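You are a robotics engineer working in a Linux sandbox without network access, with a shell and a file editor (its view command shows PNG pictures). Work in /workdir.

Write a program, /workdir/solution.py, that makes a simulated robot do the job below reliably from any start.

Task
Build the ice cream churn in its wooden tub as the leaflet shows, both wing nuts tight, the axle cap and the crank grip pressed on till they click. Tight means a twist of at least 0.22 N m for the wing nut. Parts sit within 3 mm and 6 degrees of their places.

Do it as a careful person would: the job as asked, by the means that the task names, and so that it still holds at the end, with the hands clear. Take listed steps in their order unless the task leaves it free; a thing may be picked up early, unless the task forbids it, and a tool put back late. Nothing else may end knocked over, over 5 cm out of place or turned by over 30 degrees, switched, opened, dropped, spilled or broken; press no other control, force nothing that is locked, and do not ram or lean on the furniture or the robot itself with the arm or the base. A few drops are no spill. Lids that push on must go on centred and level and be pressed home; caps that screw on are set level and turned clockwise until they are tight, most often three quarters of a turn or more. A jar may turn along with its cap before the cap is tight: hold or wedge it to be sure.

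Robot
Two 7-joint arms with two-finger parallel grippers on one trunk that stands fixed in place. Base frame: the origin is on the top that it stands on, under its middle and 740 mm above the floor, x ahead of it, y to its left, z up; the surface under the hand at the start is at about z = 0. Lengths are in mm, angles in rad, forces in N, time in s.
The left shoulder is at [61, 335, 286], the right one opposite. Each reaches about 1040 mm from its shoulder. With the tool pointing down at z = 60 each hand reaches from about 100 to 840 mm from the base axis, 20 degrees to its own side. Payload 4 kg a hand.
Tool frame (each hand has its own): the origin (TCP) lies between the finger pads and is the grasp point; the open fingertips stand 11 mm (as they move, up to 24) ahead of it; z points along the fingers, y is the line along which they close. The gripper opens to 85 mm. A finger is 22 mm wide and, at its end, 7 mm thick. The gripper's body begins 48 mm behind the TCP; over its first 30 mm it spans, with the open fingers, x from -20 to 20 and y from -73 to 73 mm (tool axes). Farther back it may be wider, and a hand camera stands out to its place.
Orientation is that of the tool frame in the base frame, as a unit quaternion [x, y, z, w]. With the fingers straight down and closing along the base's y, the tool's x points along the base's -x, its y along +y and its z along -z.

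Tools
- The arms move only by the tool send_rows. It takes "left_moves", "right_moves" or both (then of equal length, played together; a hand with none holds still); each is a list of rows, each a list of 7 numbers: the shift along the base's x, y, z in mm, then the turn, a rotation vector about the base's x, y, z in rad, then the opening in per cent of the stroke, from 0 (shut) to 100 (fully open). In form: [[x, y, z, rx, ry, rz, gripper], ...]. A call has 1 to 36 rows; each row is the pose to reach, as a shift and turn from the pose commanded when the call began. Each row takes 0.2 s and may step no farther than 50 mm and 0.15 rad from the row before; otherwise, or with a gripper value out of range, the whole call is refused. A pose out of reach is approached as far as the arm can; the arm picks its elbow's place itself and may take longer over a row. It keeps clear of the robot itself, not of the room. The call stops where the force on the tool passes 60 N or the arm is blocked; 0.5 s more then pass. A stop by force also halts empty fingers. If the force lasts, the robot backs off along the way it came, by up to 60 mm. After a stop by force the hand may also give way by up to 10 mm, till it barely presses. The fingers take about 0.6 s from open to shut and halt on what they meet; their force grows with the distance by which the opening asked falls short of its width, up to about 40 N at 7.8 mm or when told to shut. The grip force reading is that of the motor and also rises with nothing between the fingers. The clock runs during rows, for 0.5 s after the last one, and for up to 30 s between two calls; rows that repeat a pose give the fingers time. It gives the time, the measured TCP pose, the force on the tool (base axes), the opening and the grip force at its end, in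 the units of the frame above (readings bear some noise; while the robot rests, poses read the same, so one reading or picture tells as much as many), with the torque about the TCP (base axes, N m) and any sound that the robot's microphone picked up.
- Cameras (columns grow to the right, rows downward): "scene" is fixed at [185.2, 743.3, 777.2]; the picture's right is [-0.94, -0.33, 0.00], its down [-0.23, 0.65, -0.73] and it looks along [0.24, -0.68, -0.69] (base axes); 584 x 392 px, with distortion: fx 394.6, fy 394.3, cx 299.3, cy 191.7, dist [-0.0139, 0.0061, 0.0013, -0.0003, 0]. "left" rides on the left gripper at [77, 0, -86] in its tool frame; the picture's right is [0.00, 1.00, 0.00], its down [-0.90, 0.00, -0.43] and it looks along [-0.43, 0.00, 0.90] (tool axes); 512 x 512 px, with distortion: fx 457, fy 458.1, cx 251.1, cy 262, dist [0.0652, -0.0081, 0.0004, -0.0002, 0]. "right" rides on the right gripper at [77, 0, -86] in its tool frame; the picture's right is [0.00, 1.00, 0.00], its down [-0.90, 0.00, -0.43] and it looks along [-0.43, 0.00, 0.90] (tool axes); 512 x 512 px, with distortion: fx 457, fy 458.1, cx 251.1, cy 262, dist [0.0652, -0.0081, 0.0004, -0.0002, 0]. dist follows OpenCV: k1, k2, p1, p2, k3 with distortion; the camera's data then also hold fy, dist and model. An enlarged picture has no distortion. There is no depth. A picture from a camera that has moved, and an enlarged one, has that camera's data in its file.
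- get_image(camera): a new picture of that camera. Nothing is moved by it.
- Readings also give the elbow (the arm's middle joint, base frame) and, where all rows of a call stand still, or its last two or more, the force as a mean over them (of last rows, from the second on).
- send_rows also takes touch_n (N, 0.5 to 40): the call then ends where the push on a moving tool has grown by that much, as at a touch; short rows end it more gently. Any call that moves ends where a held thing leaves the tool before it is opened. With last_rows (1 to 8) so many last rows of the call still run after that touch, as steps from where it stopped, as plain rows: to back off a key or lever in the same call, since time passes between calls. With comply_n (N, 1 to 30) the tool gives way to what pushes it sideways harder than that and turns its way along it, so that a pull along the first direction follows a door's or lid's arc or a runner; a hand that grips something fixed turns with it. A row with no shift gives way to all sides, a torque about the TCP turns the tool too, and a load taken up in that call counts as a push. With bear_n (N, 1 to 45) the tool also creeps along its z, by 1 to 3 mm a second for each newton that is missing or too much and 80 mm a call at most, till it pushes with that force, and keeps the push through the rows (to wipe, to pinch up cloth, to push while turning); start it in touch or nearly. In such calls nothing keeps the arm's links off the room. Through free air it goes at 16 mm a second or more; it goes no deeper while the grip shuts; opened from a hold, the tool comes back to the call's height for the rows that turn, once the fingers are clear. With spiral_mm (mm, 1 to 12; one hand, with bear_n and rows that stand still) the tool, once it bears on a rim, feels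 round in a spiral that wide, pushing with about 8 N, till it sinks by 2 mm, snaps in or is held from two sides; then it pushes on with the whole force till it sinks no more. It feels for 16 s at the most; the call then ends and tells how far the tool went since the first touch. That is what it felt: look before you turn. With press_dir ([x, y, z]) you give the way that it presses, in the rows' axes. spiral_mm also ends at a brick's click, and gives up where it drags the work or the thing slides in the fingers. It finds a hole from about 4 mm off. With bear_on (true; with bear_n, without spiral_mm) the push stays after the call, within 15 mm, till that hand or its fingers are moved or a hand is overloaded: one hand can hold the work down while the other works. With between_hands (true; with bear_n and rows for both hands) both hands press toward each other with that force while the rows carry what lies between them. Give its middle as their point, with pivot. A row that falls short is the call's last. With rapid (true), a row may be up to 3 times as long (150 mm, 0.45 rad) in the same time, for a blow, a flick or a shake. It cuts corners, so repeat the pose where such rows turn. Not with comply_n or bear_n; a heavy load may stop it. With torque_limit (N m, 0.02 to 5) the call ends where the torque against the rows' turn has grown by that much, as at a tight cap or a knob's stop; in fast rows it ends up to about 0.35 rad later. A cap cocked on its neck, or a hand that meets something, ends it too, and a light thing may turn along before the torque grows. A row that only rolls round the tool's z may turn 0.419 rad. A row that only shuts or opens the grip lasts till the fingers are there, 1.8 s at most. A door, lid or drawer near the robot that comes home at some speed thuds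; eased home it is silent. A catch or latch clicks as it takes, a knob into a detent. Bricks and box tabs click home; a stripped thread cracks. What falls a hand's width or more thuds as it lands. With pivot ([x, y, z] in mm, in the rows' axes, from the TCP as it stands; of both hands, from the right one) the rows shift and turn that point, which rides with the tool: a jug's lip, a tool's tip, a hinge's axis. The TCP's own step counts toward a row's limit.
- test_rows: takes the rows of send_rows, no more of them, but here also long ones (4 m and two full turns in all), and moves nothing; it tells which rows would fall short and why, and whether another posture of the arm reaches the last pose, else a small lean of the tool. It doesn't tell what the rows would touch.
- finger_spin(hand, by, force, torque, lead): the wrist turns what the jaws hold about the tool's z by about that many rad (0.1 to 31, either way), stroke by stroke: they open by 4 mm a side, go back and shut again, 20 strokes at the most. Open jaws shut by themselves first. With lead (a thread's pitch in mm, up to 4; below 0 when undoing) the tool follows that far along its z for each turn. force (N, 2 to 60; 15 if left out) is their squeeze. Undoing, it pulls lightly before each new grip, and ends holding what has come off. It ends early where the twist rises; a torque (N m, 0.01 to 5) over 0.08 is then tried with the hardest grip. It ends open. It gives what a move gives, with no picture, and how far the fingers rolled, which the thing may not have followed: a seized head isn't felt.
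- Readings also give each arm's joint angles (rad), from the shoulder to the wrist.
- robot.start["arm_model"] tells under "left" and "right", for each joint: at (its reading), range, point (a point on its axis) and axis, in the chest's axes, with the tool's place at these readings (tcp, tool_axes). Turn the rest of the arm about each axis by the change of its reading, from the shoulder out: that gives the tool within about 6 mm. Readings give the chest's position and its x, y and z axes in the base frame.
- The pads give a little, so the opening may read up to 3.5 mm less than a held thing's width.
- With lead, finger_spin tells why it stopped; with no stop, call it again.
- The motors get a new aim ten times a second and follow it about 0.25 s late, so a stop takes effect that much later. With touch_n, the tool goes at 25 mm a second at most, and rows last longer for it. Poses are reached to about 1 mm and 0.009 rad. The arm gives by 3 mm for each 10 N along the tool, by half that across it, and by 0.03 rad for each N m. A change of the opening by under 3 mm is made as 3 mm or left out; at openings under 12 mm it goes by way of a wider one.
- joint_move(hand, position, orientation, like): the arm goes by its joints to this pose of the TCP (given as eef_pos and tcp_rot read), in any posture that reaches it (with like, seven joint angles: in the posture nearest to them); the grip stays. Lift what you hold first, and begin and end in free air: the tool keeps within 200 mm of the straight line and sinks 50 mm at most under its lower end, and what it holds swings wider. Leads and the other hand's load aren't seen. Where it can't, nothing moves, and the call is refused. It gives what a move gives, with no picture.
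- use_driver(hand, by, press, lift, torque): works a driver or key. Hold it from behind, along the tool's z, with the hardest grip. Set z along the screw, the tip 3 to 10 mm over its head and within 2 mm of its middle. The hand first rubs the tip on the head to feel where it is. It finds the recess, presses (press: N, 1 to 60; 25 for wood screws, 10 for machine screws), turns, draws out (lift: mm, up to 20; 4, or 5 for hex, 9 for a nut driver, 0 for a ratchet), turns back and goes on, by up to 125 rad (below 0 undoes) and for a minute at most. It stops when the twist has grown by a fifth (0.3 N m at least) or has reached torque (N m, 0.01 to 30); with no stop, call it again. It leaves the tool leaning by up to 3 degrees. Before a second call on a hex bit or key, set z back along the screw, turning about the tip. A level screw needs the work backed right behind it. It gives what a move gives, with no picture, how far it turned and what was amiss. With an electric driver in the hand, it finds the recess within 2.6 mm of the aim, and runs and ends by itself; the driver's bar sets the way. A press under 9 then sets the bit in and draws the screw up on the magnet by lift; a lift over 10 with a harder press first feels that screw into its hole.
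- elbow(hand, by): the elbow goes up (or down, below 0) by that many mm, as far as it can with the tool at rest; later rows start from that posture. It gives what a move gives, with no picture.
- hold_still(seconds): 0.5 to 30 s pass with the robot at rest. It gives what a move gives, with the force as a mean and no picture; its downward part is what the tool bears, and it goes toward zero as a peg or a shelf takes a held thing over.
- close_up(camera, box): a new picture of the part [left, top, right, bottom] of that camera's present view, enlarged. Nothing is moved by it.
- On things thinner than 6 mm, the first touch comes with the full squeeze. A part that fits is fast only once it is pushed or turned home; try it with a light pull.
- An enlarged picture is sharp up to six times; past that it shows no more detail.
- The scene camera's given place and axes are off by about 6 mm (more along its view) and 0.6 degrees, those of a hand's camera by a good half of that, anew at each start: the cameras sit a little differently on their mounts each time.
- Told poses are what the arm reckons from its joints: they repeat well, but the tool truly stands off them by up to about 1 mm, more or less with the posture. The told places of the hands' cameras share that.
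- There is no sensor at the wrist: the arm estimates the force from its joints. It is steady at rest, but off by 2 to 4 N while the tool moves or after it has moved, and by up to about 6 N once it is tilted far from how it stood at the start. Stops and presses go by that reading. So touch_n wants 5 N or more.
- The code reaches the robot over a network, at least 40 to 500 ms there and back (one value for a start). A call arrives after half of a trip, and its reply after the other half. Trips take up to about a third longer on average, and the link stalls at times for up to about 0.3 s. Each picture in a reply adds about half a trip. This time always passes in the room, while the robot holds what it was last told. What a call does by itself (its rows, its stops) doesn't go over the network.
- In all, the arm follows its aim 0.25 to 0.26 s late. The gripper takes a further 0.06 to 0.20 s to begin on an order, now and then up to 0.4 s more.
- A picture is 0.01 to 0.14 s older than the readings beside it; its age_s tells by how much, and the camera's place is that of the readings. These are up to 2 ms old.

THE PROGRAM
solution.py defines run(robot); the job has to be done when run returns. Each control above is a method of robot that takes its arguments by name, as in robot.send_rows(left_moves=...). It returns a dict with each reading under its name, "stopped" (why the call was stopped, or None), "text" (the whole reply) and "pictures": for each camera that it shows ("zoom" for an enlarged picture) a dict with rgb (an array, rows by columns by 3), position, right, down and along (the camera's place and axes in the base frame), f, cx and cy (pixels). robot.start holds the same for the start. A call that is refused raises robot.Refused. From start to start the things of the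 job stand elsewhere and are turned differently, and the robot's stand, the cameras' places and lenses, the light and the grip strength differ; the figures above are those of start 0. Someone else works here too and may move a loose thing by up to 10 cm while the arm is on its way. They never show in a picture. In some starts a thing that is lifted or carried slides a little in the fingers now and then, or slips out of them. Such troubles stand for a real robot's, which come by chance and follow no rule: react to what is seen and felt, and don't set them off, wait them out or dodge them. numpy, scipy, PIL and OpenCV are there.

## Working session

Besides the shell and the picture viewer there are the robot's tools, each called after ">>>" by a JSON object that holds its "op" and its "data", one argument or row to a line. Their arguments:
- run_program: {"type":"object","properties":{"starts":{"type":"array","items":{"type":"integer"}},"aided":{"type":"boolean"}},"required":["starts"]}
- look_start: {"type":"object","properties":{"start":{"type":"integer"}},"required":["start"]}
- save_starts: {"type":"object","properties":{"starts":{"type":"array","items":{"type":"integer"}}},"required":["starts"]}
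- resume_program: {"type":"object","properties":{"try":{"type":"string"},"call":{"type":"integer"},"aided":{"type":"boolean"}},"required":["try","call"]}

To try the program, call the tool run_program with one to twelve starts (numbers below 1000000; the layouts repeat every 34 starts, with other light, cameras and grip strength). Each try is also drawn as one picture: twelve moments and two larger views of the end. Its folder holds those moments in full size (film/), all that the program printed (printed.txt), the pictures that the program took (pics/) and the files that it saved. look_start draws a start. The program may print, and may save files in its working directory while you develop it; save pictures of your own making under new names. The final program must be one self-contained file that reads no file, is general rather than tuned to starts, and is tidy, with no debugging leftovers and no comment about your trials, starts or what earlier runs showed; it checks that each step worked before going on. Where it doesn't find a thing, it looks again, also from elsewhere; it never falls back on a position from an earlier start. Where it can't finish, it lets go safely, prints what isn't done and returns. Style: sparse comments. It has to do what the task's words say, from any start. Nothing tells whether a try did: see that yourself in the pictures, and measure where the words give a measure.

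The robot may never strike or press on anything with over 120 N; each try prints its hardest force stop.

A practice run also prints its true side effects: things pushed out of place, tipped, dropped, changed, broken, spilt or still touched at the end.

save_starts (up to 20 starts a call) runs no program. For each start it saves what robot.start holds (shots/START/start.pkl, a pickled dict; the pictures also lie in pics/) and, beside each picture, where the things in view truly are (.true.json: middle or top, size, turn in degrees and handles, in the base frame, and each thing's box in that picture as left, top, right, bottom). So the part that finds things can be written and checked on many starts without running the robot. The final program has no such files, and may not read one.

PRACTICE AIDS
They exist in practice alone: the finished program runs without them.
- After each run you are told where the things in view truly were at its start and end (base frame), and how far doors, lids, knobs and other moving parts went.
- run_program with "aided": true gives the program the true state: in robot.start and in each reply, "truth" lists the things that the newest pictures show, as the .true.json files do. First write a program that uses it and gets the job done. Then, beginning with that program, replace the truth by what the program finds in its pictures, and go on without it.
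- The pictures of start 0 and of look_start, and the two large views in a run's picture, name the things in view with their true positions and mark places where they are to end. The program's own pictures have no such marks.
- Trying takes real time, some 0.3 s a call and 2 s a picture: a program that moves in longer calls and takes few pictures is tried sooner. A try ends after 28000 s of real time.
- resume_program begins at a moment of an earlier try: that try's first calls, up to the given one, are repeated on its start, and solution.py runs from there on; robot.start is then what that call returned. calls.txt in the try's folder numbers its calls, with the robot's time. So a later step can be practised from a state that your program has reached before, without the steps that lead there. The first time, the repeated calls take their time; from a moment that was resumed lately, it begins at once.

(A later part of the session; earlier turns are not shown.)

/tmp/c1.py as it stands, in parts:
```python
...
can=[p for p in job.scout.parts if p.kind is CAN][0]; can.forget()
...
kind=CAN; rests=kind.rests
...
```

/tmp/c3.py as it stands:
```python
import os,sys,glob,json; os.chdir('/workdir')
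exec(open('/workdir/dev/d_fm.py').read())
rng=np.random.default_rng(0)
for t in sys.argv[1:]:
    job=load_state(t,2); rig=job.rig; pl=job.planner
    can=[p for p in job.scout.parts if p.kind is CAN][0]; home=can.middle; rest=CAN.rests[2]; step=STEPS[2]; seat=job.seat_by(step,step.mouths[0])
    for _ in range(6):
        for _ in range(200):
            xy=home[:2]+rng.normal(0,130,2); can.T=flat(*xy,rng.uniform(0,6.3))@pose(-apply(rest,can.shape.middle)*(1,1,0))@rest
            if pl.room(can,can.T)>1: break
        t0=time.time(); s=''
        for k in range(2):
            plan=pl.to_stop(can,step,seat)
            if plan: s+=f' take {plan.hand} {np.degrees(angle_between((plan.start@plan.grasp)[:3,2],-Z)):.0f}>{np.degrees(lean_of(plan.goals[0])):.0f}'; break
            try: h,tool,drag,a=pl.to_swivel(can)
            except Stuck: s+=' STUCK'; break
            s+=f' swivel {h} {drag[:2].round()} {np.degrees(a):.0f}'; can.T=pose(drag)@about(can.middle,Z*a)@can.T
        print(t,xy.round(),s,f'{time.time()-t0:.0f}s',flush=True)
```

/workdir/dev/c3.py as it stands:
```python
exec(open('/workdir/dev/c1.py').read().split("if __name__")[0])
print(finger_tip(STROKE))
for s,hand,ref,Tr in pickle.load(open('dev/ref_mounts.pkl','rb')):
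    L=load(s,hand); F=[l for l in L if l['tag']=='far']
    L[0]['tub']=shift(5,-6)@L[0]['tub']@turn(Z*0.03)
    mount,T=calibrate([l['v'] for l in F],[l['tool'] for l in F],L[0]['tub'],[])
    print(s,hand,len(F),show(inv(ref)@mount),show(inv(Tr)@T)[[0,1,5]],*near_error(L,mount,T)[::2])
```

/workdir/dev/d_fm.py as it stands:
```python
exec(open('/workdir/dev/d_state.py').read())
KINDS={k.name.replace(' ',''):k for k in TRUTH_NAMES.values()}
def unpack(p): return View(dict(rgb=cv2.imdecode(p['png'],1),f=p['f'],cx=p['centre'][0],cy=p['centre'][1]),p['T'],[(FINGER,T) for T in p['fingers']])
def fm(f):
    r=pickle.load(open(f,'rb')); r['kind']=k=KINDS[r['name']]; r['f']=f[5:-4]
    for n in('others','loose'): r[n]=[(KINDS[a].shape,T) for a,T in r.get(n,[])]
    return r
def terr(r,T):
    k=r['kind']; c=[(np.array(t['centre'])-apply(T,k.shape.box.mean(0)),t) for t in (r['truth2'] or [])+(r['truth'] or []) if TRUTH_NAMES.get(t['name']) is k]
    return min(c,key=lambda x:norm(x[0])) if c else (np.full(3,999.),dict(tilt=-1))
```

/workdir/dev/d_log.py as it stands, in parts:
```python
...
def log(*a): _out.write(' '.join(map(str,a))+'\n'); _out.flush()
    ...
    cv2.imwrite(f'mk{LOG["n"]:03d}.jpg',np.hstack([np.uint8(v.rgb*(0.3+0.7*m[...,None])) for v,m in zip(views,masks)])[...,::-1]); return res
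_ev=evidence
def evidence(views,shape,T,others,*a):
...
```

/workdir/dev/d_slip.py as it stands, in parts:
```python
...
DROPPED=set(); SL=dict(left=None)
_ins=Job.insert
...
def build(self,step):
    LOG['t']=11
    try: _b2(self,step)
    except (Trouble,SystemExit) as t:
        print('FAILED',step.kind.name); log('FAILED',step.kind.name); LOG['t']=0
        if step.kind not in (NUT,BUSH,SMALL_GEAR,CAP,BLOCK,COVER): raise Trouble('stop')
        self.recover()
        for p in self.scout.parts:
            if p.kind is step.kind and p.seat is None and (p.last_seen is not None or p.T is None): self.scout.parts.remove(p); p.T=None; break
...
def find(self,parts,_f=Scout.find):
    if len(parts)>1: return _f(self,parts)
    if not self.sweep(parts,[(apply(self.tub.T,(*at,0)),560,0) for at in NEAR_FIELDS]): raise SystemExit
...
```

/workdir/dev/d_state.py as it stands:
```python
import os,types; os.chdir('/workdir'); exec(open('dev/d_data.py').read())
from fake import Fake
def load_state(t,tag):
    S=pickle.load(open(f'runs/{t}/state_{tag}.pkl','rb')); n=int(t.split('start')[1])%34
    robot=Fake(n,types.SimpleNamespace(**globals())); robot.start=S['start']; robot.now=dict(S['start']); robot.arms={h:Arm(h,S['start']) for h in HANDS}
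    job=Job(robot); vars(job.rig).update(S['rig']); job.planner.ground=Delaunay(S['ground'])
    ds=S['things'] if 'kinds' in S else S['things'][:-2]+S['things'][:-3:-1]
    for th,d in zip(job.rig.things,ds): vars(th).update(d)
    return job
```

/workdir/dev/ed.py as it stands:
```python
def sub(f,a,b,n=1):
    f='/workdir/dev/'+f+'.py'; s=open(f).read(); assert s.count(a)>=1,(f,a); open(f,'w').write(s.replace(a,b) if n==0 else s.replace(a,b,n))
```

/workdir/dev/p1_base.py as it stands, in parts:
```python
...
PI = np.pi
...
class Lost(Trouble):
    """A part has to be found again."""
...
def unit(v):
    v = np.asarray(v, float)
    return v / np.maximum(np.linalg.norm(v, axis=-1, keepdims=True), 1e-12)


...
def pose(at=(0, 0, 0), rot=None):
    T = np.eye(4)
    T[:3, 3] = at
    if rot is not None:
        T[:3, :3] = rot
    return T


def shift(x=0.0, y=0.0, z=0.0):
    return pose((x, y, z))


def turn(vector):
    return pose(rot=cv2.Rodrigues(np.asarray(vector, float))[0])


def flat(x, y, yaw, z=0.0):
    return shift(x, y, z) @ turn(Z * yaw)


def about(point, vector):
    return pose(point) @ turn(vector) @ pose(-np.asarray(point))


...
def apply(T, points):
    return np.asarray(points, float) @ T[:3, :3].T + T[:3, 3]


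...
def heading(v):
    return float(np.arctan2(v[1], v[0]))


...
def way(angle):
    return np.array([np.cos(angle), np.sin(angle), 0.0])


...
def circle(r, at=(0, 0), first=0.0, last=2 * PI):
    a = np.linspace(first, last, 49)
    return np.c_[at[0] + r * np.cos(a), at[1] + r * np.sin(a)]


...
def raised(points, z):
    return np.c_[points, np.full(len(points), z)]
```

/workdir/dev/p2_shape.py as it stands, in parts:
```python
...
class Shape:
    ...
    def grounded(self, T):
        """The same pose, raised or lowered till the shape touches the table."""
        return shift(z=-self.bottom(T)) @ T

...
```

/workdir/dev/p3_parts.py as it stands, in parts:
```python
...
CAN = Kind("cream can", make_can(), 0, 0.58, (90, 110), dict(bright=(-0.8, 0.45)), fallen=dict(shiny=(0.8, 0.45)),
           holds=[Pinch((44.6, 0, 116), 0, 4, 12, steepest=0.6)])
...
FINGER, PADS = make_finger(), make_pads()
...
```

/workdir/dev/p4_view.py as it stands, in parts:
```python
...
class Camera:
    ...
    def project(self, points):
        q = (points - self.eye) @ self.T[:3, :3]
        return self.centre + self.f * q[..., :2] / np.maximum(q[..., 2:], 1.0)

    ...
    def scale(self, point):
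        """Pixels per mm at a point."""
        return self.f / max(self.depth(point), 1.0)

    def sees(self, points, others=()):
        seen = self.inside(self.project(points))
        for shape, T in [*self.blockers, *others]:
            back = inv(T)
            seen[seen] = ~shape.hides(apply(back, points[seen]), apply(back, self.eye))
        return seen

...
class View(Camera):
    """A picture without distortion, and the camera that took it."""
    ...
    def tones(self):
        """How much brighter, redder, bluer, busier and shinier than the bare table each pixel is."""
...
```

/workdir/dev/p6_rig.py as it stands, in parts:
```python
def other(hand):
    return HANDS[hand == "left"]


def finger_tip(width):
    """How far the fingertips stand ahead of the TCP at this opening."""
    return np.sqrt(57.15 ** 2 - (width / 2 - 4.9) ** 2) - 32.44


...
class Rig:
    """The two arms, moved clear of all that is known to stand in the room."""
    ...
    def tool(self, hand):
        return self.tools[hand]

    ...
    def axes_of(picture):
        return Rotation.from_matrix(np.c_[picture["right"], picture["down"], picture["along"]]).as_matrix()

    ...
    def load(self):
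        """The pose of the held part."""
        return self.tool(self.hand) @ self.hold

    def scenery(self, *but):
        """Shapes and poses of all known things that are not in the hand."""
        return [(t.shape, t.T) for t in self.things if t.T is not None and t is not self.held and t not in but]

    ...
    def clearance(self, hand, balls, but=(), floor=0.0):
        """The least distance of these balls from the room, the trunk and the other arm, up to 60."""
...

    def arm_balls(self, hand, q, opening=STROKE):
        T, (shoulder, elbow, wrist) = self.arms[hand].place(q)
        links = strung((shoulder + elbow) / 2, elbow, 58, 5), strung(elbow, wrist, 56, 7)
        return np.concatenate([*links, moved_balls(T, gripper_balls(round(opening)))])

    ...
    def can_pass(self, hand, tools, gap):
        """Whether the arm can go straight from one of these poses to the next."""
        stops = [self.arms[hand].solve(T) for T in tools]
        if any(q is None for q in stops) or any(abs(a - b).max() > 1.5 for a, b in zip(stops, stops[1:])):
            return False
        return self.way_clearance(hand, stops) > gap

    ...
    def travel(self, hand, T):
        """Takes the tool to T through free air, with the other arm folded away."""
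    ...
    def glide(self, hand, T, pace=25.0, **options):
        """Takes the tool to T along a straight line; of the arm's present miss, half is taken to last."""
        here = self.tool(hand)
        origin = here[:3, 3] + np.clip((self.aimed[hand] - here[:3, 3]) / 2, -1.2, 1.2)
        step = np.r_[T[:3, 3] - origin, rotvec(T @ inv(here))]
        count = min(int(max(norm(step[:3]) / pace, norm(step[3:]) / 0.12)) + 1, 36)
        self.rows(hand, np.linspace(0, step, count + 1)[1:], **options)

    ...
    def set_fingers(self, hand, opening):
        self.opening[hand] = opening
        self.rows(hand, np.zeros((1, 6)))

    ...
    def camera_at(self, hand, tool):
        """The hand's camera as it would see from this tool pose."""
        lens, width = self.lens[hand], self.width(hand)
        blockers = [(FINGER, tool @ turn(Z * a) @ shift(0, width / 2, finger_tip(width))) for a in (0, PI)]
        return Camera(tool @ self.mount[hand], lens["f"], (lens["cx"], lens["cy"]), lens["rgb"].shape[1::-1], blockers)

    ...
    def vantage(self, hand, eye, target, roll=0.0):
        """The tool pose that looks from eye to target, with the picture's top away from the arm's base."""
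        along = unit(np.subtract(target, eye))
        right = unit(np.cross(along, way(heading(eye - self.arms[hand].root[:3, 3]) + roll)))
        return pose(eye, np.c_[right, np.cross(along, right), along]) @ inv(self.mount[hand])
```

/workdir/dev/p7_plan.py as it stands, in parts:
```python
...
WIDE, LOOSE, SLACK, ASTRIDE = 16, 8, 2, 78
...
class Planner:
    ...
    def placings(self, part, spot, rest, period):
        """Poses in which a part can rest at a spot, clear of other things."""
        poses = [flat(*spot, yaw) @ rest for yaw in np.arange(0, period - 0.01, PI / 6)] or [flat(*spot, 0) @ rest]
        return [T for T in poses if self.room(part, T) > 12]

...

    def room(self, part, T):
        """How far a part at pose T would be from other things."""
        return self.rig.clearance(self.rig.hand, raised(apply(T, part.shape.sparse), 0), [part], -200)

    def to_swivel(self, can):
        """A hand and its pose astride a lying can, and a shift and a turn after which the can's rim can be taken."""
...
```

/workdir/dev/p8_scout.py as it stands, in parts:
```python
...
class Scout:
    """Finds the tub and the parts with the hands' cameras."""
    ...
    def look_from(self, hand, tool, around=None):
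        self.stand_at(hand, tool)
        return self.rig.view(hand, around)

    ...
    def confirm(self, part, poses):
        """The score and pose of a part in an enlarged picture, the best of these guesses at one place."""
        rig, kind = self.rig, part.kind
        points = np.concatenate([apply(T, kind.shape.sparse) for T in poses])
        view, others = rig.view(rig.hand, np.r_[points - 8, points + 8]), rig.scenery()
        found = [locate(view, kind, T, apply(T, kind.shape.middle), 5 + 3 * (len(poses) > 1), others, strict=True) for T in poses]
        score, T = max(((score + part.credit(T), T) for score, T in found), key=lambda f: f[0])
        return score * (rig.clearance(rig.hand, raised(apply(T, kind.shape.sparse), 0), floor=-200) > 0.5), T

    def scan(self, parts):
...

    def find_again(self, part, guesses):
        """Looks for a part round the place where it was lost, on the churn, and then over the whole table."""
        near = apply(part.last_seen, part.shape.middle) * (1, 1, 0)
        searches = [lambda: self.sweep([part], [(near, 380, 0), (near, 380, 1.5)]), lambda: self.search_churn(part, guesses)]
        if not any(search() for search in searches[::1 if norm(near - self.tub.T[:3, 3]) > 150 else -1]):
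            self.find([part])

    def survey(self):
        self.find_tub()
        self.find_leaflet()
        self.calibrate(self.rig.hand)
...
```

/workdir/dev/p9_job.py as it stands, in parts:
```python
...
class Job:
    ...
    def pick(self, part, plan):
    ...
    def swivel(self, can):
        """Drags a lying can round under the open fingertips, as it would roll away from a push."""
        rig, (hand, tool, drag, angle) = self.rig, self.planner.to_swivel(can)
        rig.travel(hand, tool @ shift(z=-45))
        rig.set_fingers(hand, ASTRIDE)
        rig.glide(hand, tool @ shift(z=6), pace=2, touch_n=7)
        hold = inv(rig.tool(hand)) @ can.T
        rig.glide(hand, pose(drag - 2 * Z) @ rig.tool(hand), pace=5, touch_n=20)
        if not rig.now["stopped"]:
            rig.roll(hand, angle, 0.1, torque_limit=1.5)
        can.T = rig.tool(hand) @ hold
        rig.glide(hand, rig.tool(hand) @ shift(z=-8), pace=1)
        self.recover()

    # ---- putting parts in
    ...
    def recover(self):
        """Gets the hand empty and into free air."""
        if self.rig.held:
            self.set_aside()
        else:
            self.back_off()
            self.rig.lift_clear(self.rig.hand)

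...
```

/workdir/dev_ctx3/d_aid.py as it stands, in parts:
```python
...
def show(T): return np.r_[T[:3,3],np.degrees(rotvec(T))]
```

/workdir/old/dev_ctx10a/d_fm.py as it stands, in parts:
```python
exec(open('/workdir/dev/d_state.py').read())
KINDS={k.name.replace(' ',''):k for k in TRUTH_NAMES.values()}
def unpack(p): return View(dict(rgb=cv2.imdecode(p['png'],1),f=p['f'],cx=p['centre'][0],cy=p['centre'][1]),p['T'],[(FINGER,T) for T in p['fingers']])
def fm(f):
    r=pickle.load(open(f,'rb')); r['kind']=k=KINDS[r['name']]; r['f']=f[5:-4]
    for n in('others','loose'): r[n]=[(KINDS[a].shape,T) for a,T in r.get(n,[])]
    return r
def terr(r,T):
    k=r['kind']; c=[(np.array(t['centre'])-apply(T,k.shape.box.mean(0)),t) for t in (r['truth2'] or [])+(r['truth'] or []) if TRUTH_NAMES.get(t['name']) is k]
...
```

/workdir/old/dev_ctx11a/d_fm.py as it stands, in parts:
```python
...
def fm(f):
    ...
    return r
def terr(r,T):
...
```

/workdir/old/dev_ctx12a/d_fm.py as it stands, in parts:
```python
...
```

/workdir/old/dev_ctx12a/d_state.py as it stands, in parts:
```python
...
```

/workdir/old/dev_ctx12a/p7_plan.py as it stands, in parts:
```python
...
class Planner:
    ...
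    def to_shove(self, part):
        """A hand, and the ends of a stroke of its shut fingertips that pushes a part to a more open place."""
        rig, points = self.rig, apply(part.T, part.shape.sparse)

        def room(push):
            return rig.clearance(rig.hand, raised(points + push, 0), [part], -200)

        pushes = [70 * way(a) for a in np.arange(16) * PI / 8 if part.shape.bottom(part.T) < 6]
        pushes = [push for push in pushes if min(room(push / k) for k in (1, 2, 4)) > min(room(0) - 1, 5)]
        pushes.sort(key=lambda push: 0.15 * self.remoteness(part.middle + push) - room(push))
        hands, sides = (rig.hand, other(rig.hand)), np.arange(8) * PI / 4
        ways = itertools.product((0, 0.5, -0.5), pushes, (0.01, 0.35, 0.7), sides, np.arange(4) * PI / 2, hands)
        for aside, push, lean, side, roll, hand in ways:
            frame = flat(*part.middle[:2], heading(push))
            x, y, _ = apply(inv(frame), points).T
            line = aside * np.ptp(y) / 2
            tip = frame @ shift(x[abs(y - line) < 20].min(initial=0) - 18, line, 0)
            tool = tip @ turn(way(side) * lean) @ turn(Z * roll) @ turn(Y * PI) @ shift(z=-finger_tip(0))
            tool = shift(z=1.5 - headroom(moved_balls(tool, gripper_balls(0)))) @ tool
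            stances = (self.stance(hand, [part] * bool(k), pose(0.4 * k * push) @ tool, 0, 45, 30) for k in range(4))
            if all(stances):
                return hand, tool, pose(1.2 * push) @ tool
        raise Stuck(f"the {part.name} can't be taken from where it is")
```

View /tmp/m.png

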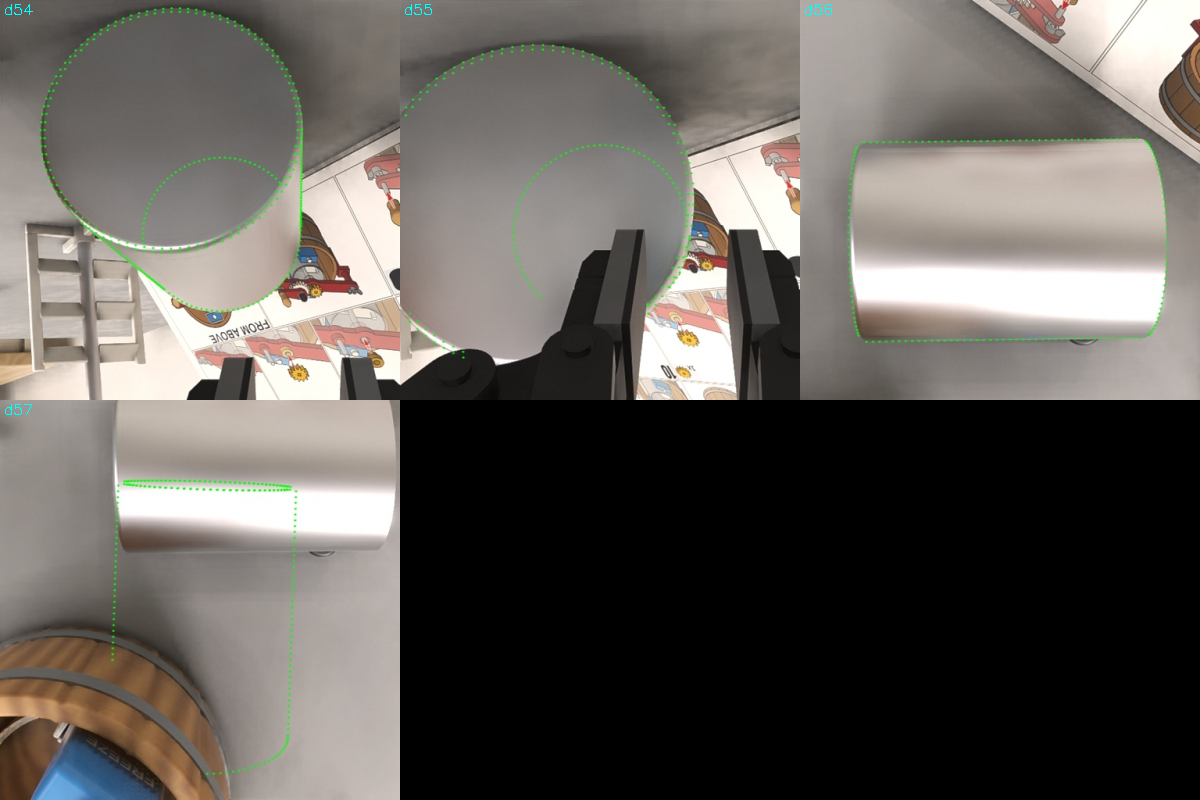

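```bash
cd /workdir; grep -E "approach creamcan" runs/041_start4/log.txt runs/040_start13/log.txt runs/041_start17/log.txt| cut -c1-70; python3 - <<'E'
import cv2,numpy as np,glob
fs=['runs/041_start4/fm064.jpg','runs/041_start21/fm053.jpg','runs/040_start13/fm057.jpg','runs/040_start17/fm074.jpg']
cv2.imwrite('/tmp/m.png',np.vstack([cv2.resize(cv2.imread(f)[:512],None,fx=0.6,fy=0.6,interpolation=cv2.INTER_AREA) for f in fs]))
E
```

```text
runs/041_start4/log.txt:   [50] locate_approach creamcan d=[ 0.4  0.5 
runs/041_start4/log.txt:   [51] approach creamcan d=[ 0.4 -0.2  1.3  0
runs/041_start4/log.txt:   [65] locate_approach creamcan d=[-1.1 -0.9 
runs/041_start4/log.txt:   [66] approach creamcan d=[-0.2  0.1 -0.  -0
runs/041_start4/log.txt:   [74] locate_approach creamcan d=[-1.3  0.3 
runs/041_start4/log.txt:   [75] approach creamcan d=[ 1.4  0.2  1.9 -0
runs/040_start13/log.txt:   [51] locate_approach creamcan d=[-1.  -4.8
runs/040_start13/log.txt:   [52] approach creamcan d=[ 0.3 -0.1  0.3  
runs/040_start13/log.txt:   [63] locate_approach creamcan d=[ 0.4 -0.3
runs/040_start13/log.txt:   [64] approach creamcan d=[-0.  -1.1  0.2 -
runs/040_start13/log.txt:   [69] locate_approach creamcan d=[-0.3  0.5
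runs/040_start13/log.txt:   [70] approach creamcan d=[-0.3 -1.   0.9 -
runs/040_start13/log.txt:   [73] locate_approach creamcan d=[0.5 0.  0
runs/040_start13/log.txt:   [74] approach creamcan d=[-0.8  0.2  0.7  
runs/040_start13/log.txt:   [80] locate_approach creamcan d=[ 0.  -0.2
runs/040_start13/log.txt:   [81] approach creamcan d=[-0.6 -0.2  1.2  
runs/040_start13/log.txt:   [91] locate_approach creamcan d=[ 0.5  0.1
runs/040_start13/log.txt:   [92] approach creamcan d=[-1.1 -0.1  1.   
runs/040_start13/log.txt:   [98] locate_approach creamcan d=[ 0.3 -0.5
runs/040_start13/log.txt:   [99] approach creamcan d=[-0.5  0.5  0.6  
runs/040_start13/log.txt:   [104] locate_approach creamcan d=[-0.1 -0.
runs/040_start13/log.txt:   [105] approach creamcan d=[-0.5  0.7  0.3 
runs/041_start17/log.txt:   [55] locate_approach creamcan d=[-0.9  2.8
runs/041_start17/log.txt:   [56] approach creamcan d=[0.5 0.1 0.9 0.  
runs/041_start17/log.txt:   [60] locate_approach creamcan d=[ 1.2 -0.2
runs/041_start17/log.txt:   [61] approach creamcan d=[ 0.5 -0.2  0.9 -
runs/041_start17/log.txt:   [67] locate_approach creamcan d=[ 0.6 -1.1
runs/041_start17/log.txt:   [68] approach creamcan d=[-0.5 -0.   0.7  
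```

View /tmp/m.png

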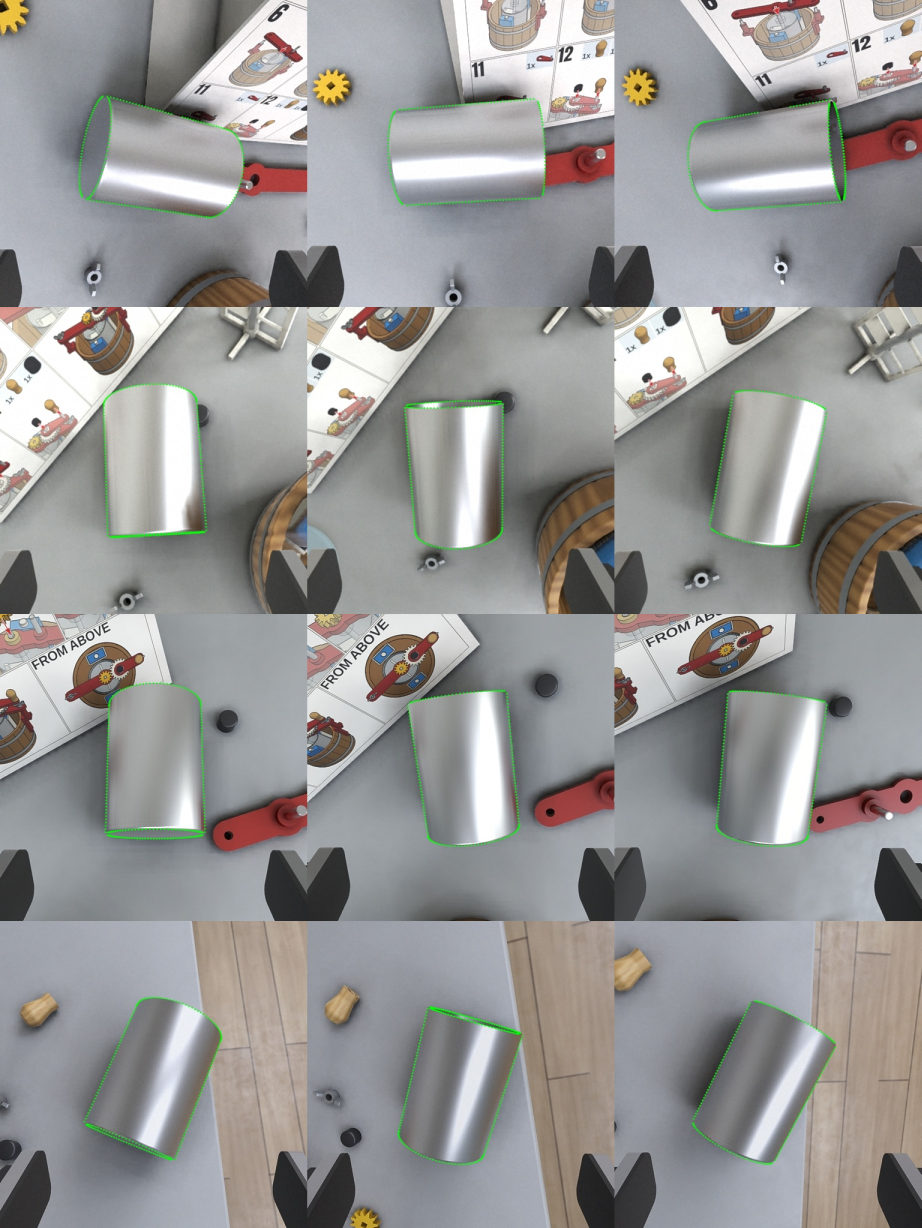

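```bash
cd /workdir; cat > /tmp/c4.py <<'E'
import os,sys,glob,json; os.chdir('/workdir')
exec(open('/workdir/dev/d_fm.py').read())
def wide(rig,f):
    p=json.load(open(f)); p['rgb']=cv2.imread(f[:-5]+'.png')[...,::-1].copy(); h=f.split('_')[-1][:-5]
    told=pose(p['position'],Rig.axes_of(p)); tool=told@inv(rig.told_mount[h]); rig.hand=h
    return View(p,tool@rig.mount[h],[(FINGER,tool@turn(Z*a)@shift(0,42.6,finger_tip(85.2))) for a in (0,PI)])
FL=about((0,0,64),X*PI)
ims=[]
def ends(v,T,tag):
    for name,P in (('mouth',T),('base',T@FL)):
        c=apply(P,(0,0,128)); face=unit(v.eye-c)@P[:3,2]
        pts=apply(P,[(*p,128) for r in (12,24,34) for p in circle(r)[::4]]); seen=v.sees(pts)
        if face>0.2 and seen.mean()>0.7:
            b=v.pick(v.tones['bright'],v.project(pts[seen])[None])[0]; L=v.pick(v.log.mean(2),v.project(pts[seen])[None])[0]
            print(tag,name,f'face={face:.2f} bright={np.percentile(b,[10,50,90]).round(2)} L={np.percentile(L,[10,50,90]).round(2)}'); 
            u=v.project(c).astype(int); ims.append(cv2.resize(cv2.getRectSubPix(v.rgb,(int(140*v.scale(c)),)*2,tuple(map(float,u))),(200,200)))
# (try, record with the pose, true is flipped?, call range)
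for t,rec,flip,lo,hi in (('041_start4','fm064',0,145,178),('041_start21','fm083',None,230,253),('039_start8','fm092',0,226,326),('039_start8','fm118',0,333,447),('040_start17','fm074',0,170,186)):
    r=fm(f'runs/{t}/{rec}.pkl'); T=r['F']; job=load_state(t,2)
    if t=='041_start21' and T[1,2]>0: T=T@FL
    if t=='039_start8' and T[0,2]<0: T=T@FL
    calls=[int(l.split()[0]) for l in open(f'runs/{t}/calls.txt') if 'get_image' in l or 'close_up' in l]
    if t=='041_start21': lo,hi=260,700
    for n,f in zip(calls,sorted(glob.glob(f'runs/{t}/pics/*.json'))[3:]):
        if lo<n<hi and 'zoom' not in f and len(ims)<40: ends(wide(job.rig,f),T,f'{t} {n}')
ims+=[ims[0]*0]*(-len(ims)%7)
cv2.imwrite('/tmp/m.png',np.vstack([np.hstack(ims[k:k+7]) for k in range(0,len(ims),7)])[...,::-1])
E
python3 /tmp/c4.py
```

```text
041_start4 146 mouth face=0.26 bright=[-0.81 -0.52 -0.46] L=[4.42 4.59 4.69]
041_start4 148 mouth face=0.49 bright=[-0.89 -0.7  -0.57] L=[4.07 4.25 4.41]
041_start21 274 base face=0.30 bright=[-0.29 -0.25 -0.21] L=[4.81 4.82 4.85]
041_start21 286 base face=0.43 bright=[-0.34 -0.28 -0.22] L=[4.82 4.87 4.91]
041_start21 383 base face=0.30 bright=[-0.3  -0.27 -0.22] L=[4.86 4.88 4.9 ]
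041_start21 395 base face=0.43 bright=[-0.33 -0.27 -0.23] L=[4.71 4.76 4.79]
041_start21 495 mouth face=0.26 bright=[-0.57 -0.3  -0.03] L=[4.54 4.81 5.09]
041_start21 536 base face=0.30 bright=[-0.3  -0.25 -0.22] L=[4.86 4.87 4.89]
041_start21 548 base face=0.43 bright=[-0.33 -0.27 -0.23] L=[4.8  4.86 4.89]
041_start21 649 mouth face=0.26 bright=[-0.56 -0.27 -0.04] L=[4.49 4.78 5.02]
039_start8 263 base face=0.23 bright=[-0.34 -0.29 -0.17] L=[4.75 4.79 4.91]
039_start8 381 base face=0.37 bright=[-0.39 -0.36 -0.29] L=[4.66 4.7  4.75]
040_start17 177 base face=0.34 bright=[-0.41 -0.34 -0.28] L=[4.51 4.56 4.65]
```

View /tmp/m.png

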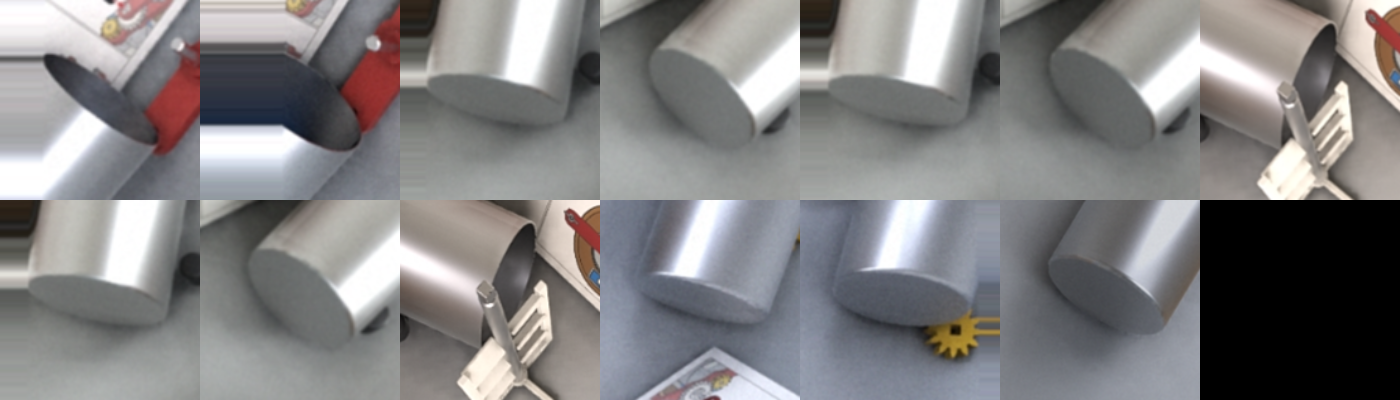

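```bash
cd /workdir; sed -n '/#258 swivel/,/\[92\]/p' runs/041_start21/log.txt | cut -c1-190; sed -n '/DROP/,/\[64\]/p' runs/041_start4/log.txt | grep -v -E "^[0-9]" | cut -c1-170 | head -24
```

```text
454 #258 swivel l [-0.2, -0.2, 6.8, -0.0]  tcp=[ 484.7 -146.5   88.5] F=[1.0, 0.2, -1.3] w=78.0  
455 #259 back_off l [0.0, 0.0, 0.0, 0.0]  tcp=[ 484.8 -146.4   88.4] F=[0.8, 0.1, -1.3] w=84.8  
456 #260 back_off l [-0.3, -0.2, 23.0, -0.0]  tcp=[ 484.4 -146.   111.2] F=[-1.6, 0.5, 0.1] w=84.8  
458 #261 lift_clear l [-0.2, 0.1, 28.9, -0.0] {'touch_n': 20} tcp=[ 484.1 -146.1  139.9] F=[-1.7, -0.4, 0.6] w=84.8  
  scan left [ 463. -118.  268.] 1
   [84] confirm creamcan d=[ 19.  -69.9 -82.1  77.7 -69.7  89.8] sc=0.17>0.34/158 at [ 521.4 -202.3   45.9  -85.3   50.6   73.8] true-est=[-17.2  -6.8   0.1] yaw=-162.0 tilt=90
       rel=0.37 of 2 lean=90
   [85] confirm creamcan d=[ 1.  -6.   0.  -0.  -0.   1.2] sc=0.22>0.27/159 at [498.5 -73.5  45.9  49.4  83.3 -64.7] true-est=[-32.7 -13.5   0.1] yaw=-162.0 tilt=90
       rel=0.23 of 1 lean=90
   [86] confirm creamcan d=[-73.5  -6.4 -82.1   4.7 -90.6  22.3] sc=0.14>0.43/263 at [ 347.4 -167.8   45.9  -22.1   87.3    4.7] true-est=[76.4  0.8  0.1] yaw=-162.0 tilt=90
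       rel=0.35 of 2 lean=90
   [87] confirm creamcan d=[-4.8  6.   0.   0.  -0.  -5.5] sc=0.23>0.21/223 at [ 307.4 -106.2   45.9  -11.5   89.3   -6.2] true-est=[113.7 -45.6   0.1] yaw=-162.0 tilt=90
       rel=0.20 of 1 lean=90
  scanned 3.0 s; missing ['cream can']
  scan left [ 456. -164.  269.] 1
   [88] confirm creamcan d=[-34.4  46.9 -82.1 -62.1 -69.9 -47.3] sc=0.19>0.70/162 at [465.5 -87.3  45.9  48.9  83.5 -64.3] true-est=[-0.3  0.1  0.1] yaw=-162.0 tilt=90
       rel=0.00 of 2 lean=90
   [89] confirm creamcan d=[-69.8 -58.1 -82.1   3.4 -90.6  21. ] sc=0.17>0.42/286 at [ 360.8 -208.7   45.9  -20.9   87.6    3.4] true-est=[62.5 43.5  0.1] yaw=-162.0 tilt=90
       rel=0.42 of 2 lean=90
   [90] confirm creamcan d=[ -2.   60.8 -82.1 -62.1 -70.  -47.2] sc=0.17>0.27/157 at [498.  -73.4  45.9  48.9  83.5 -64.2] true-est=[-32.9 -13.8   0.1] yaw=-162.0 tilt=90
       rel=0.29 of 2 lean=90
  scanned 2.4 s; missing ['cream can']
   [91] marked [[404.0, -125.0, 28.0]]
   [92] identify/examine cream can ok=False seed=[ 404. -125.   28.] rank=4.6 rel=0.29 at [ 341.4 -183.5    3.6  -16.8   74.    13.3] lean=76 true-est=[85.5 13.7 26.6] yaw=-162.0 tilt=90 5s
   DROP cream can way [-102.   10.  195.   -0.   -0.   50.]
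!! TROUBLE test drop of cream can (way)
   [53] marked [[504.0, 225.0, 92.0]]
   [54] identify/examine cream can ok=False seed=[504. 225.  92.] rank=4.6 rel=0.26 at [425.7 241.8  34.   -5.4  54.7  -7.9] lean=55 true-est=[103.9   5.  -18.7] yaw=-8.0
  scan left [324. 215. 278.] 1
   [55] confirm creamcan d=[-0.3 -4.7 -0.   0.  -0.  -0.1] sc=0.65>0.76/69 at [589.8 308.6  45.9  66.3  76.2 -79.8] true-est=[-4.2  3.3  6.1] yaw=-8.0 tilt=85
       rel=0.46 of 1 lean=90
  scanned 1.6 s; missing ['cream can']
  scan left [341. 172. 277.] 1
   [56] confirm creamcan d=[ 0.3 -0.2 -0.   0.  -0.  -0. ] sc=0.76>0.80/68 at [589.9 308.6  45.9  66.2  76.2 -79.8] true-est=[-4.4  3.3  6.1] yaw=-8.0 tilt=85
       rel=0.48 of 1 lean=90
   [57] confirm creamcan d=[ 5.5 -1.4 -0.   0.  -0.   3. ] sc=0.17>0.19/120 at [512.5 185.7  45.9 -71.6  63.1  57.9] true-est=[65.  -1.5  6.1] yaw=-8.0 tilt=85
       rel=0.16 of 1 lean=90
   [58] confirm creamcan d=[-1.   2.1 -0.  -0.   0.  -0.5] sc=0.27>0.34/139 at [ 518.1  131.4   45.9  120.    31.3 -123.8] true-est=[124.8 136.3   6.1] yaw=-8.0 tilt=85
       rel=0.00 of 1 lean=90
   [59] confirm creamcan d=[ 1.8  0.8  0.  -0.   0.  -2.4] sc=0.16>0.21/206 at [ 503.   177.3   45.9  120.4   30.8 -124.1] true-est=[140.1  89.9   6.1] yaw=-8.0 tilt=85
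       rel=0.17 of 1 lean=90
  scanned 3.2 s; missing ['cream can']
  scan left [482. 346. 458.] 1
   [60] confirm creamcan d=[-0.4 -1.  -0.  -0.  -0.  -0.3] sc=0.34>0.35/254 at [ 683.5  257.4   45.9 -119.9   -7.5  119.1] true-est=[-37.7 -13.9   6.1] yaw=-8.0 tilt=85
       rel=0.32 of 1 lean=90
   [61] confirm creamcan d=[ -6.4  39.   45.9  68.6  75.  -81.9] sc=0.11>0.45/203 at [590.2 309.1  45.9  68.6  75.  -81.9] true-est=[-1.4  2.6  6.1] yaw=-8.0 tilt=85
       rel=0.67 of 2 lean=90
   [62] confirm creamcan d=[-2.3 10.2  0.   0.  -0.   0. ] sc=0.06>0.16/258 at [490.9 110.9  -0.   -0.    0.    0. ] true-est=[ 91.1 137.1 -12. ] yaw=-8.0 tilt=85
```

```bash
cd /workdir; cat > /tmp/e.py <<'E'
from ed import sub
sub('p8_scout','''        return score * (rig.clearance(rig.hand, raised(apply(T, kind.shape.sparse), 0), floor=-200) > 0.5), T
''','''        return score * (1 if rig.room(part, T) > 0.5 else 0.6 * (part.last_seen is not None)), T
''')
sub('p7_plan','''    def room(self, part, T):
        """How far a part at pose T would be from other things."""
        return self.rig.clearance(self.rig.hand, raised(apply(T, part.shape.sparse), 0), [part], -200)

''','')
sub('p6_rig','''    def arm_balls(self''','''    def room(self, part, T):
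        """How far a part at pose T would be from other things."""
        return self.clearance(self.hand, raised(apply(T, part.shape.sparse), 0), [part], -200)

    def arm_balls(self''')
s=open('p7_plan.py').read().replace('self.room(','self.rig.room(')
s=s.replace('''        rig, points, least = self.rig, apply(part.T, part.shape.sparse), min(self.rig.room(part, part.T) - 1, 5)
''','''        rig, points = self.rig, apply(part.T, part.shape.sparse)
        least = min(rig.room(part, part.T) - 1, 5)
''').replace('all(self.rig.room(part, pose(push / k)','all(rig.room(part, pose(push / k)').replace('- self.rig.room(part, pose(push)','- rig.room(part, pose(push)')
open('p7_plan.py','w').write(s)
sub('p8_scout','''            self.find([part])

''','''            self.find([part])
        if part.kind is CAN and abs(part.T[2, 2]) < 0.4:
            part.T = min((part.T, part.T @ about(64 * Z, X * PI)), key=self.brightness_of_mouth)

''')
sub('p8_scout','''    def find_again(self''','''    def brightness_of_mouth(self, T):
        """A lying can has the same outline end for end, but only its mouth is dark."""
        rig, middle = self.rig, apply(T, 128 * Z)
        disc = apply(T, [(*p, 128) for r in (12, 24, 34) for p in circle(r)[::4]])
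        for lean, side, hand in itertools.product((0.8, 0.55), (0, 0.5, -0.5), (rig.hand, other(rig.hand))):
            tool = rig.vantage(hand, middle + 320 * unit(Z + lean * way(heading(T[:3, 2]) + side)), middle)
            if rig.can_pass(hand, [tool], 20) and rig.camera_at(hand, tool).sees(disc, rig.scenery(self.can)).mean() > 0.6:
                view = self.look_from(hand, tool)
                return np.percentile(view.pick(view.tones["bright"], view.project(disc)[None]), 10)
        return -0.55

    def find_again(self''')
sub('p8_scout','''    def brightness_of_mouth(self, T):''','''    def brightness_of_mouth(self, can, T):''')
sub('p8_scout','rig.scenery(self.can)','rig.scenery(can)')
sub('p8_scout','key=self.brightness_of_mouth)','key=lambda T: self.brightness_of_mouth(part, T))')
sub('p9_job','''        rig.glide(hand, pose(drag - 2 * Z) @ rig.tool(hand), pace=5, touch_n=20)
''','''        rig.set_fingers(hand, ASTRIDE - 8)
        rig.glide(hand, pose(drag) @ rig.tool(hand), pace=5, touch_n=20)
''')
sub('p9_job','''        rig.glide(hand, rig.tool(hand) @ shift(z=-8), pace=1)
        self.recover()
''','''        self.recover()
''')
sub('d_log','''_ev=evidence''','''_bm=Scout.brightness_of_mouth
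def brightness_of_mouth(self,can,T): r=_bm(self,can,T); log('   identify end',apply(T,128*Z).round(),round(float(r),2)); return r
Scout.brightness_of_mouth=brightness_of_mouth
_ev=evidence''')
E
cd dev; PYTHONPATH=. python3 /tmp/e.py; cd ..; sed -i 's/pl.room(/rig.room(/' /tmp/c3.py
cat > /tmp/w.py <<'E'

WHICH=(CAN,); RATE=1.0; LAST=3
Job.crank_forward=lambda self: None
Scout.find=find.__defaults__[0]
def insert(self,step,spin):
    if step.kind is CAN and not DROPPED:
        DROPPED.add(1); rig=self.rig; can=rig.held; rng=np.random.default_rng(int(abs(self.tub.T[0,3])*1000))
        spots=self.planner.spots(can)
        for _ in range(400):
            T=flat(*spots[rng.integers(min(3,len(spots)))],rng.uniform(0,6.3),60)@turn(X*0.85)@shift(z=-64)@turn(Z*PI/2)@turn(Z*rng.choice([0,PI]))@turn(Z*PI/2)
            T=can.shape.grounded(T)
            if rig.room(can,T)>30 and rig.can_pass(rig.hand,[shift(z=z)@T@inv(rig.hold) for z in (60,8)],3): break
        rig.travel(rig.hand,shift(z=8)@T@inv(rig.hold)); SL['left']='lay'; 
        part=rig.held; part.T,rig.held=rig.load,None; rig.set_fingers(rig.hand,40); log('   DROP',show(part.T).round())
        raise Lost('test drop')
    return _ins(self,step,spin)
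Job.insert=insert
E
dev/build.sh dev/d_aid.py dev/d_log.py dev/d_slip.py /tmp/w.py
```

```text
2695 solution.py
```

>>> {"op": "run_program", "data": {
  "starts": [1,4,13,21],
  "aided": true
}}

```text
start 1: the program ran to its end; ended at 393 s after 252 calls; force stops 0; side effects: none; picture: runs/042_start1/film.png
truly, at the start (base frame, mm): freezer block middle [497.0, 102.0, 66.0], turned -147.0 degrees; freezer block middle [106.0, 197.0, 66.0], turned -13.0 degrees; cream can middle [354.0, 242.0, 64.0], turned -103.0 degrees; churn paddle middle [285.0, -223.0, 86.0], turned 173.0 degrees; churn bridge middle [494.0, -296.0, 26.0], turned 152.0 degrees; small gear middle [514.0, 357.0, 5.0], turned 49.0 degrees; large gear middle [142.0, -174.0, 11.0], turned 107.0 degrees; crank arm middle [494.0, -100.0, 15.0], turned 72.0 degrees; wing nut middle [485.0, 210.0, 9.0], turned -108.0 degrees; wing nut middle [162.0, -274.0, 9.0], turned 29.0 degrees; axle cap middle [403.0, -160.0, 8.0], turned 110.0 degrees; wooden crank grip middle [225.0, -326.0, 12.0], turned -64.0 degrees; churn tub middle [345.0, 0.0, 90.0], turned -90.0 degrees; leaflet middle [704.0, 84.0, 133.0], turned -78.0 degrees
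truly, at the end (base frame, mm): freezer block middle [412.0, 0.0, 78.0], turned -90.0 degrees; freezer block middle [279.0, 1.0, 78.0], turned -90.0 degrees; cream can middle [345.0, 1.0, 76.0], turned -168.0 degrees; churn paddle middle [285.0, -223.0, 86.0], turned 173.0 degrees; clear churn cover middle [401.0, 417.0, 11.0], turned 107.0 degrees; churn bridge middle [494.0, -296.0, 26.0], turned 152.0 degrees; brass bush middle [250.0, 317.0, 9.0], turned 165.0 degrees; small gear middle [514.0, 357.0, 5.0], turned 49.0 degrees; large gear middle [142.0, -174.0, 11.0], turned 107.0 degrees; crank arm middle [494.0, -100.0, 15.0], turned 72.0 degrees; wing nut middle [485.0, 210.0, 9.0], turned -108.0 degrees; wing nut middle [162.0, -274.0, 9.0], turned 29.0 degrees; axle cap middle [403.0, -160.0, 8.0], turned 110.0 degrees; wooden crank grip middle [225.0, -326.0, 12.0], turned -64.0 degrees
Trouble: [202s] the cream can is not where it was.
Trouble: [315s] the cream can left the fingers.
done

start 4: the program ran to its end; ended at 492 s after 251 calls; force stops 0; side effects: none; picture: runs/042_start4/film.png
truly, at the start (base frame, mm): freezer block middle [578.0, 302.0, 66.0], turned -114.0 degrees; freezer block middle [486.0, 0.0, 66.0], turned 87.0 degrees; cream can middle [287.0, 358.0, 64.0], turned -77.0 degrees; churn paddle middle [111.0, -148.0, 86.0], turned -89.0 degrees; clear churn cover middle [413.0, 521.0, 11.0], turned -5.0 degrees; churn bridge middle [564.0, 74.0, 26.0], turned 91.0 degrees; brass bush middle [360.0, 269.0, 9.0], turned 85.0 degrees; small gear middle [694.0, 388.0, 5.0], turned -54.0 degrees; large gear middle [393.0, -200.0, 11.0], turned 19.0 degrees; crank arm middle [502.0, -218.0, 15.0],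 turned -61.0 degrees; wing nut middle [448.0, 283.0, 9.0], turned 177.0 degrees; wing nut middle [494.0, -74.0, 9.0], turned -117.0 degrees; axle cap middle [89.0, 25.0, 8.0], turned 126.0 degrees; wooden crank grip middle [273.0, -155.0, 12.0], turned -179.0 degrees; churn tub middle [345.0, 100.0, 90.0], turned -90.0 degrees; leaflet middle [711.0, 37.0, 133.0], turned -87.0 degrees
truly, at the end (base frame, mm): freezer block middle [412.0, 100.0, 78.0], turned -90.0 degrees; freezer block middle [279.0, 100.0, 78.0], turned 90.0 degrees; cream can middle [345.0, 100.0, 76.0], turned 18.0 degrees; churn paddle middle [111.0, -148.0, 86.0], turned -89.0 degrees; clear churn cover middle [413.0, 521.0, 11.0], turned -5.0 degrees; churn bridge middle [564.0, 74.0, 26.0], turned 91.0 degrees; brass bush middle [360.0, 269.0, 9.0], turned 85.0 degrees; small gear middle [694.0, 388.0, 5.0], turned -54.0 degrees; large gear middle [393.0, -200.0, 11.0], turned 19.0 degrees; crank arm middle [502.0, -218.0, 15.0], turned -61.0 degrees; wing nut middle [448.0, 283.0, 9.0], turned 177.0 degrees; wing nut middle [494.0, -74.0, 9.0], turned -117.0 degrees; axle cap middle [89.0, 25.0, 8.0], turned 126.0 degrees; wooden crank grip middle [273.0, -162.0, 12.0], turned -101.0 degrees
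Trouble: [400s] the cream can is not where it was.
done

start 13: the program ran to its end; ended at 608 s after 306 calls; force stops 0; side effects: none; picture: runs/042_start13/film.png
truly, at the start (base frame, mm): freezer block middle [326.0, 18.0, 66.0], turned -122.0 degrees; freezer block middle [172.0, 156.0, 66.0], turned -125.0 degrees; cream can middle [513.0, -142.0, 64.0], turned -147.0 degrees; churn paddle middle [194.0, -364.0, 86.0], turned -156.0 degrees; churn bridge middle [658.0, -345.0, 26.0], turned 124.0 degrees; brass bush middle [129.0, -68.0, 9.0], turned -15.0 degrees; large gear middle [591.0, -514.0, 11.0], turned 2.0 degrees; crank arm middle [485.0, -444.0, 15.0], turned -152.0 degrees; wing nut middle [315.0, 130.0, 9.0], turned -159.0 degrees; wing nut middle [352.0, -550.0, 9.0], turned -164.0 degrees; axle cap middle [719.0, -220.0, 8.0], turned -21.0 degrees; wooden crank grip middle [451.0, -340.0, 12.0], turned 128.0 degrees; leaflet middle [641.0, 47.0, 133.0], turned -45.0 degrees; churn tub middle [350.0, -216.0, 90.0], turned -45.0 degrees
truly, at the end (base frame, mm): freezer block middle [398.0, -168.0, 78.0], turned 135.0 degrees; freezer block middle [304.0, -262.0, 78.0], turned 135.0 degrees; cream can middle [350.0, -217.0, 76.0], turned -110.0 degrees; churn paddle middle [194.0, -364.0, 86.0], turned -156.0 degrees; clear churn cover middle [67.0, 111.0, 11.0], turned 68.0 degrees; churn bridge middle [658.0, -345.0, 26.0], turned 124.0 degrees; brass bush middle [129.0, -68.0, 9.0], turned -15.0 degrees; small gear middle [171.0, -157.0, 5.0], turned -167.0 degrees; large gear middle [591.0, -514.0, 11.0], turned 2.0 degrees; crank arm middle [485.0, -444.0, 15.0], turned -152.0 degrees; wing nut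 middle [315.0, 130.0, 9.0], turned -159.0 degrees; wing nut middle [352.0, -550.0, 9.0], turned -164.0 degrees; axle cap middle [719.0, -220.0, 8.0], turned -21.0 degrees; wooden crank grip middle [451.0, -340.0, 12.0], turned 128.0 degrees
Trouble: [347s] the cream can is not where it was.
Trouble: [416s] the cream can is not where it was.
done

start 21: the program ran to its end; ended at 419 s after 250 calls; force stops 0; side effects: none; picture: runs/042_start21/film.png
truly, at the start (base frame, mm): freezer block middle [202.0, 126.0, 66.0], turned 176.0 degrees; freezer block middle [396.0, -135.0, 66.0], turned 125.0 degrees; cream can middle [317.0, 181.0, 64.0], turned -134.0 degrees; churn paddle middle [470.0, -243.0, 86.0], turned 3.0 degrees; clear churn cover middle [514.0, 187.0, 11.0], turned 156.0 degrees; churn bridge middle [339.0, -413.0, 26.0], turned 76.0 degrees; brass bush middle [388.0, 350.0, 9.0], turned 133.0 degrees; small gear middle [491.0, 337.0, 5.0], turned 56.0 degrees; large gear middle [62.0, -457.0, 11.0], turned 120.0 degrees; crank arm middle [206.0, -372.0, 15.0], turned -73.0 degrees; wing nut middle [385.0, 70.0, 9.0], turned -113.0 degrees; wing nut middle [91.0, -128.0, 9.0], turned 108.0 degrees; axle cap middle [452.0, -130.0, 8.0], turned -89.0 degrees; wooden crank grip middle [434.0, -442.0, 12.0], turned -162.0 degrees; leaflet middle [647.0, -107.0, 133.0], turned -91.0 degrees; churn tub middle [245.0, -100.0, 90.0], turned -90.0 degrees
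truly, at the end (base frame, mm): freezer block middle [310.0, -99.0, 78.0], turned 90.0 degrees; freezer block middle [178.0, -100.0, 78.0], turned 90.0 degrees; cream can middle [246.0, -100.0, 76.0], turned -80.0 degrees; churn paddle middle [470.0, -243.0, 86.0], turned 3.0 degrees; clear churn cover middle [514.0, 187.0, 11.0], turned 156.0 degrees; churn bridge middle [339.0, -413.0, 26.0], turned 76.0 degrees; brass bush middle [388.0, 350.0, 9.0], turned 133.0 degrees; small gear middle [491.0, 337.0, 5.0], turned 56.0 degrees; large gear middle [62.0, -457.0, 11.0], turned 120.0 degrees; crank arm middle [206.0, -372.0, 15.0], turned -73.0 degrees; wing nut middle [385.0, 70.0, 9.0], turned -113.0 degrees; wing nut middle [91.0, -128.0, 9.0], turned 108.0 degrees; axle cap middle [452.0, -130.0, 8.0], turned -89.0 degrees; wooden crank grip middle [434.0, -442.0, 12.0], turned -162.0 degrees
done
```

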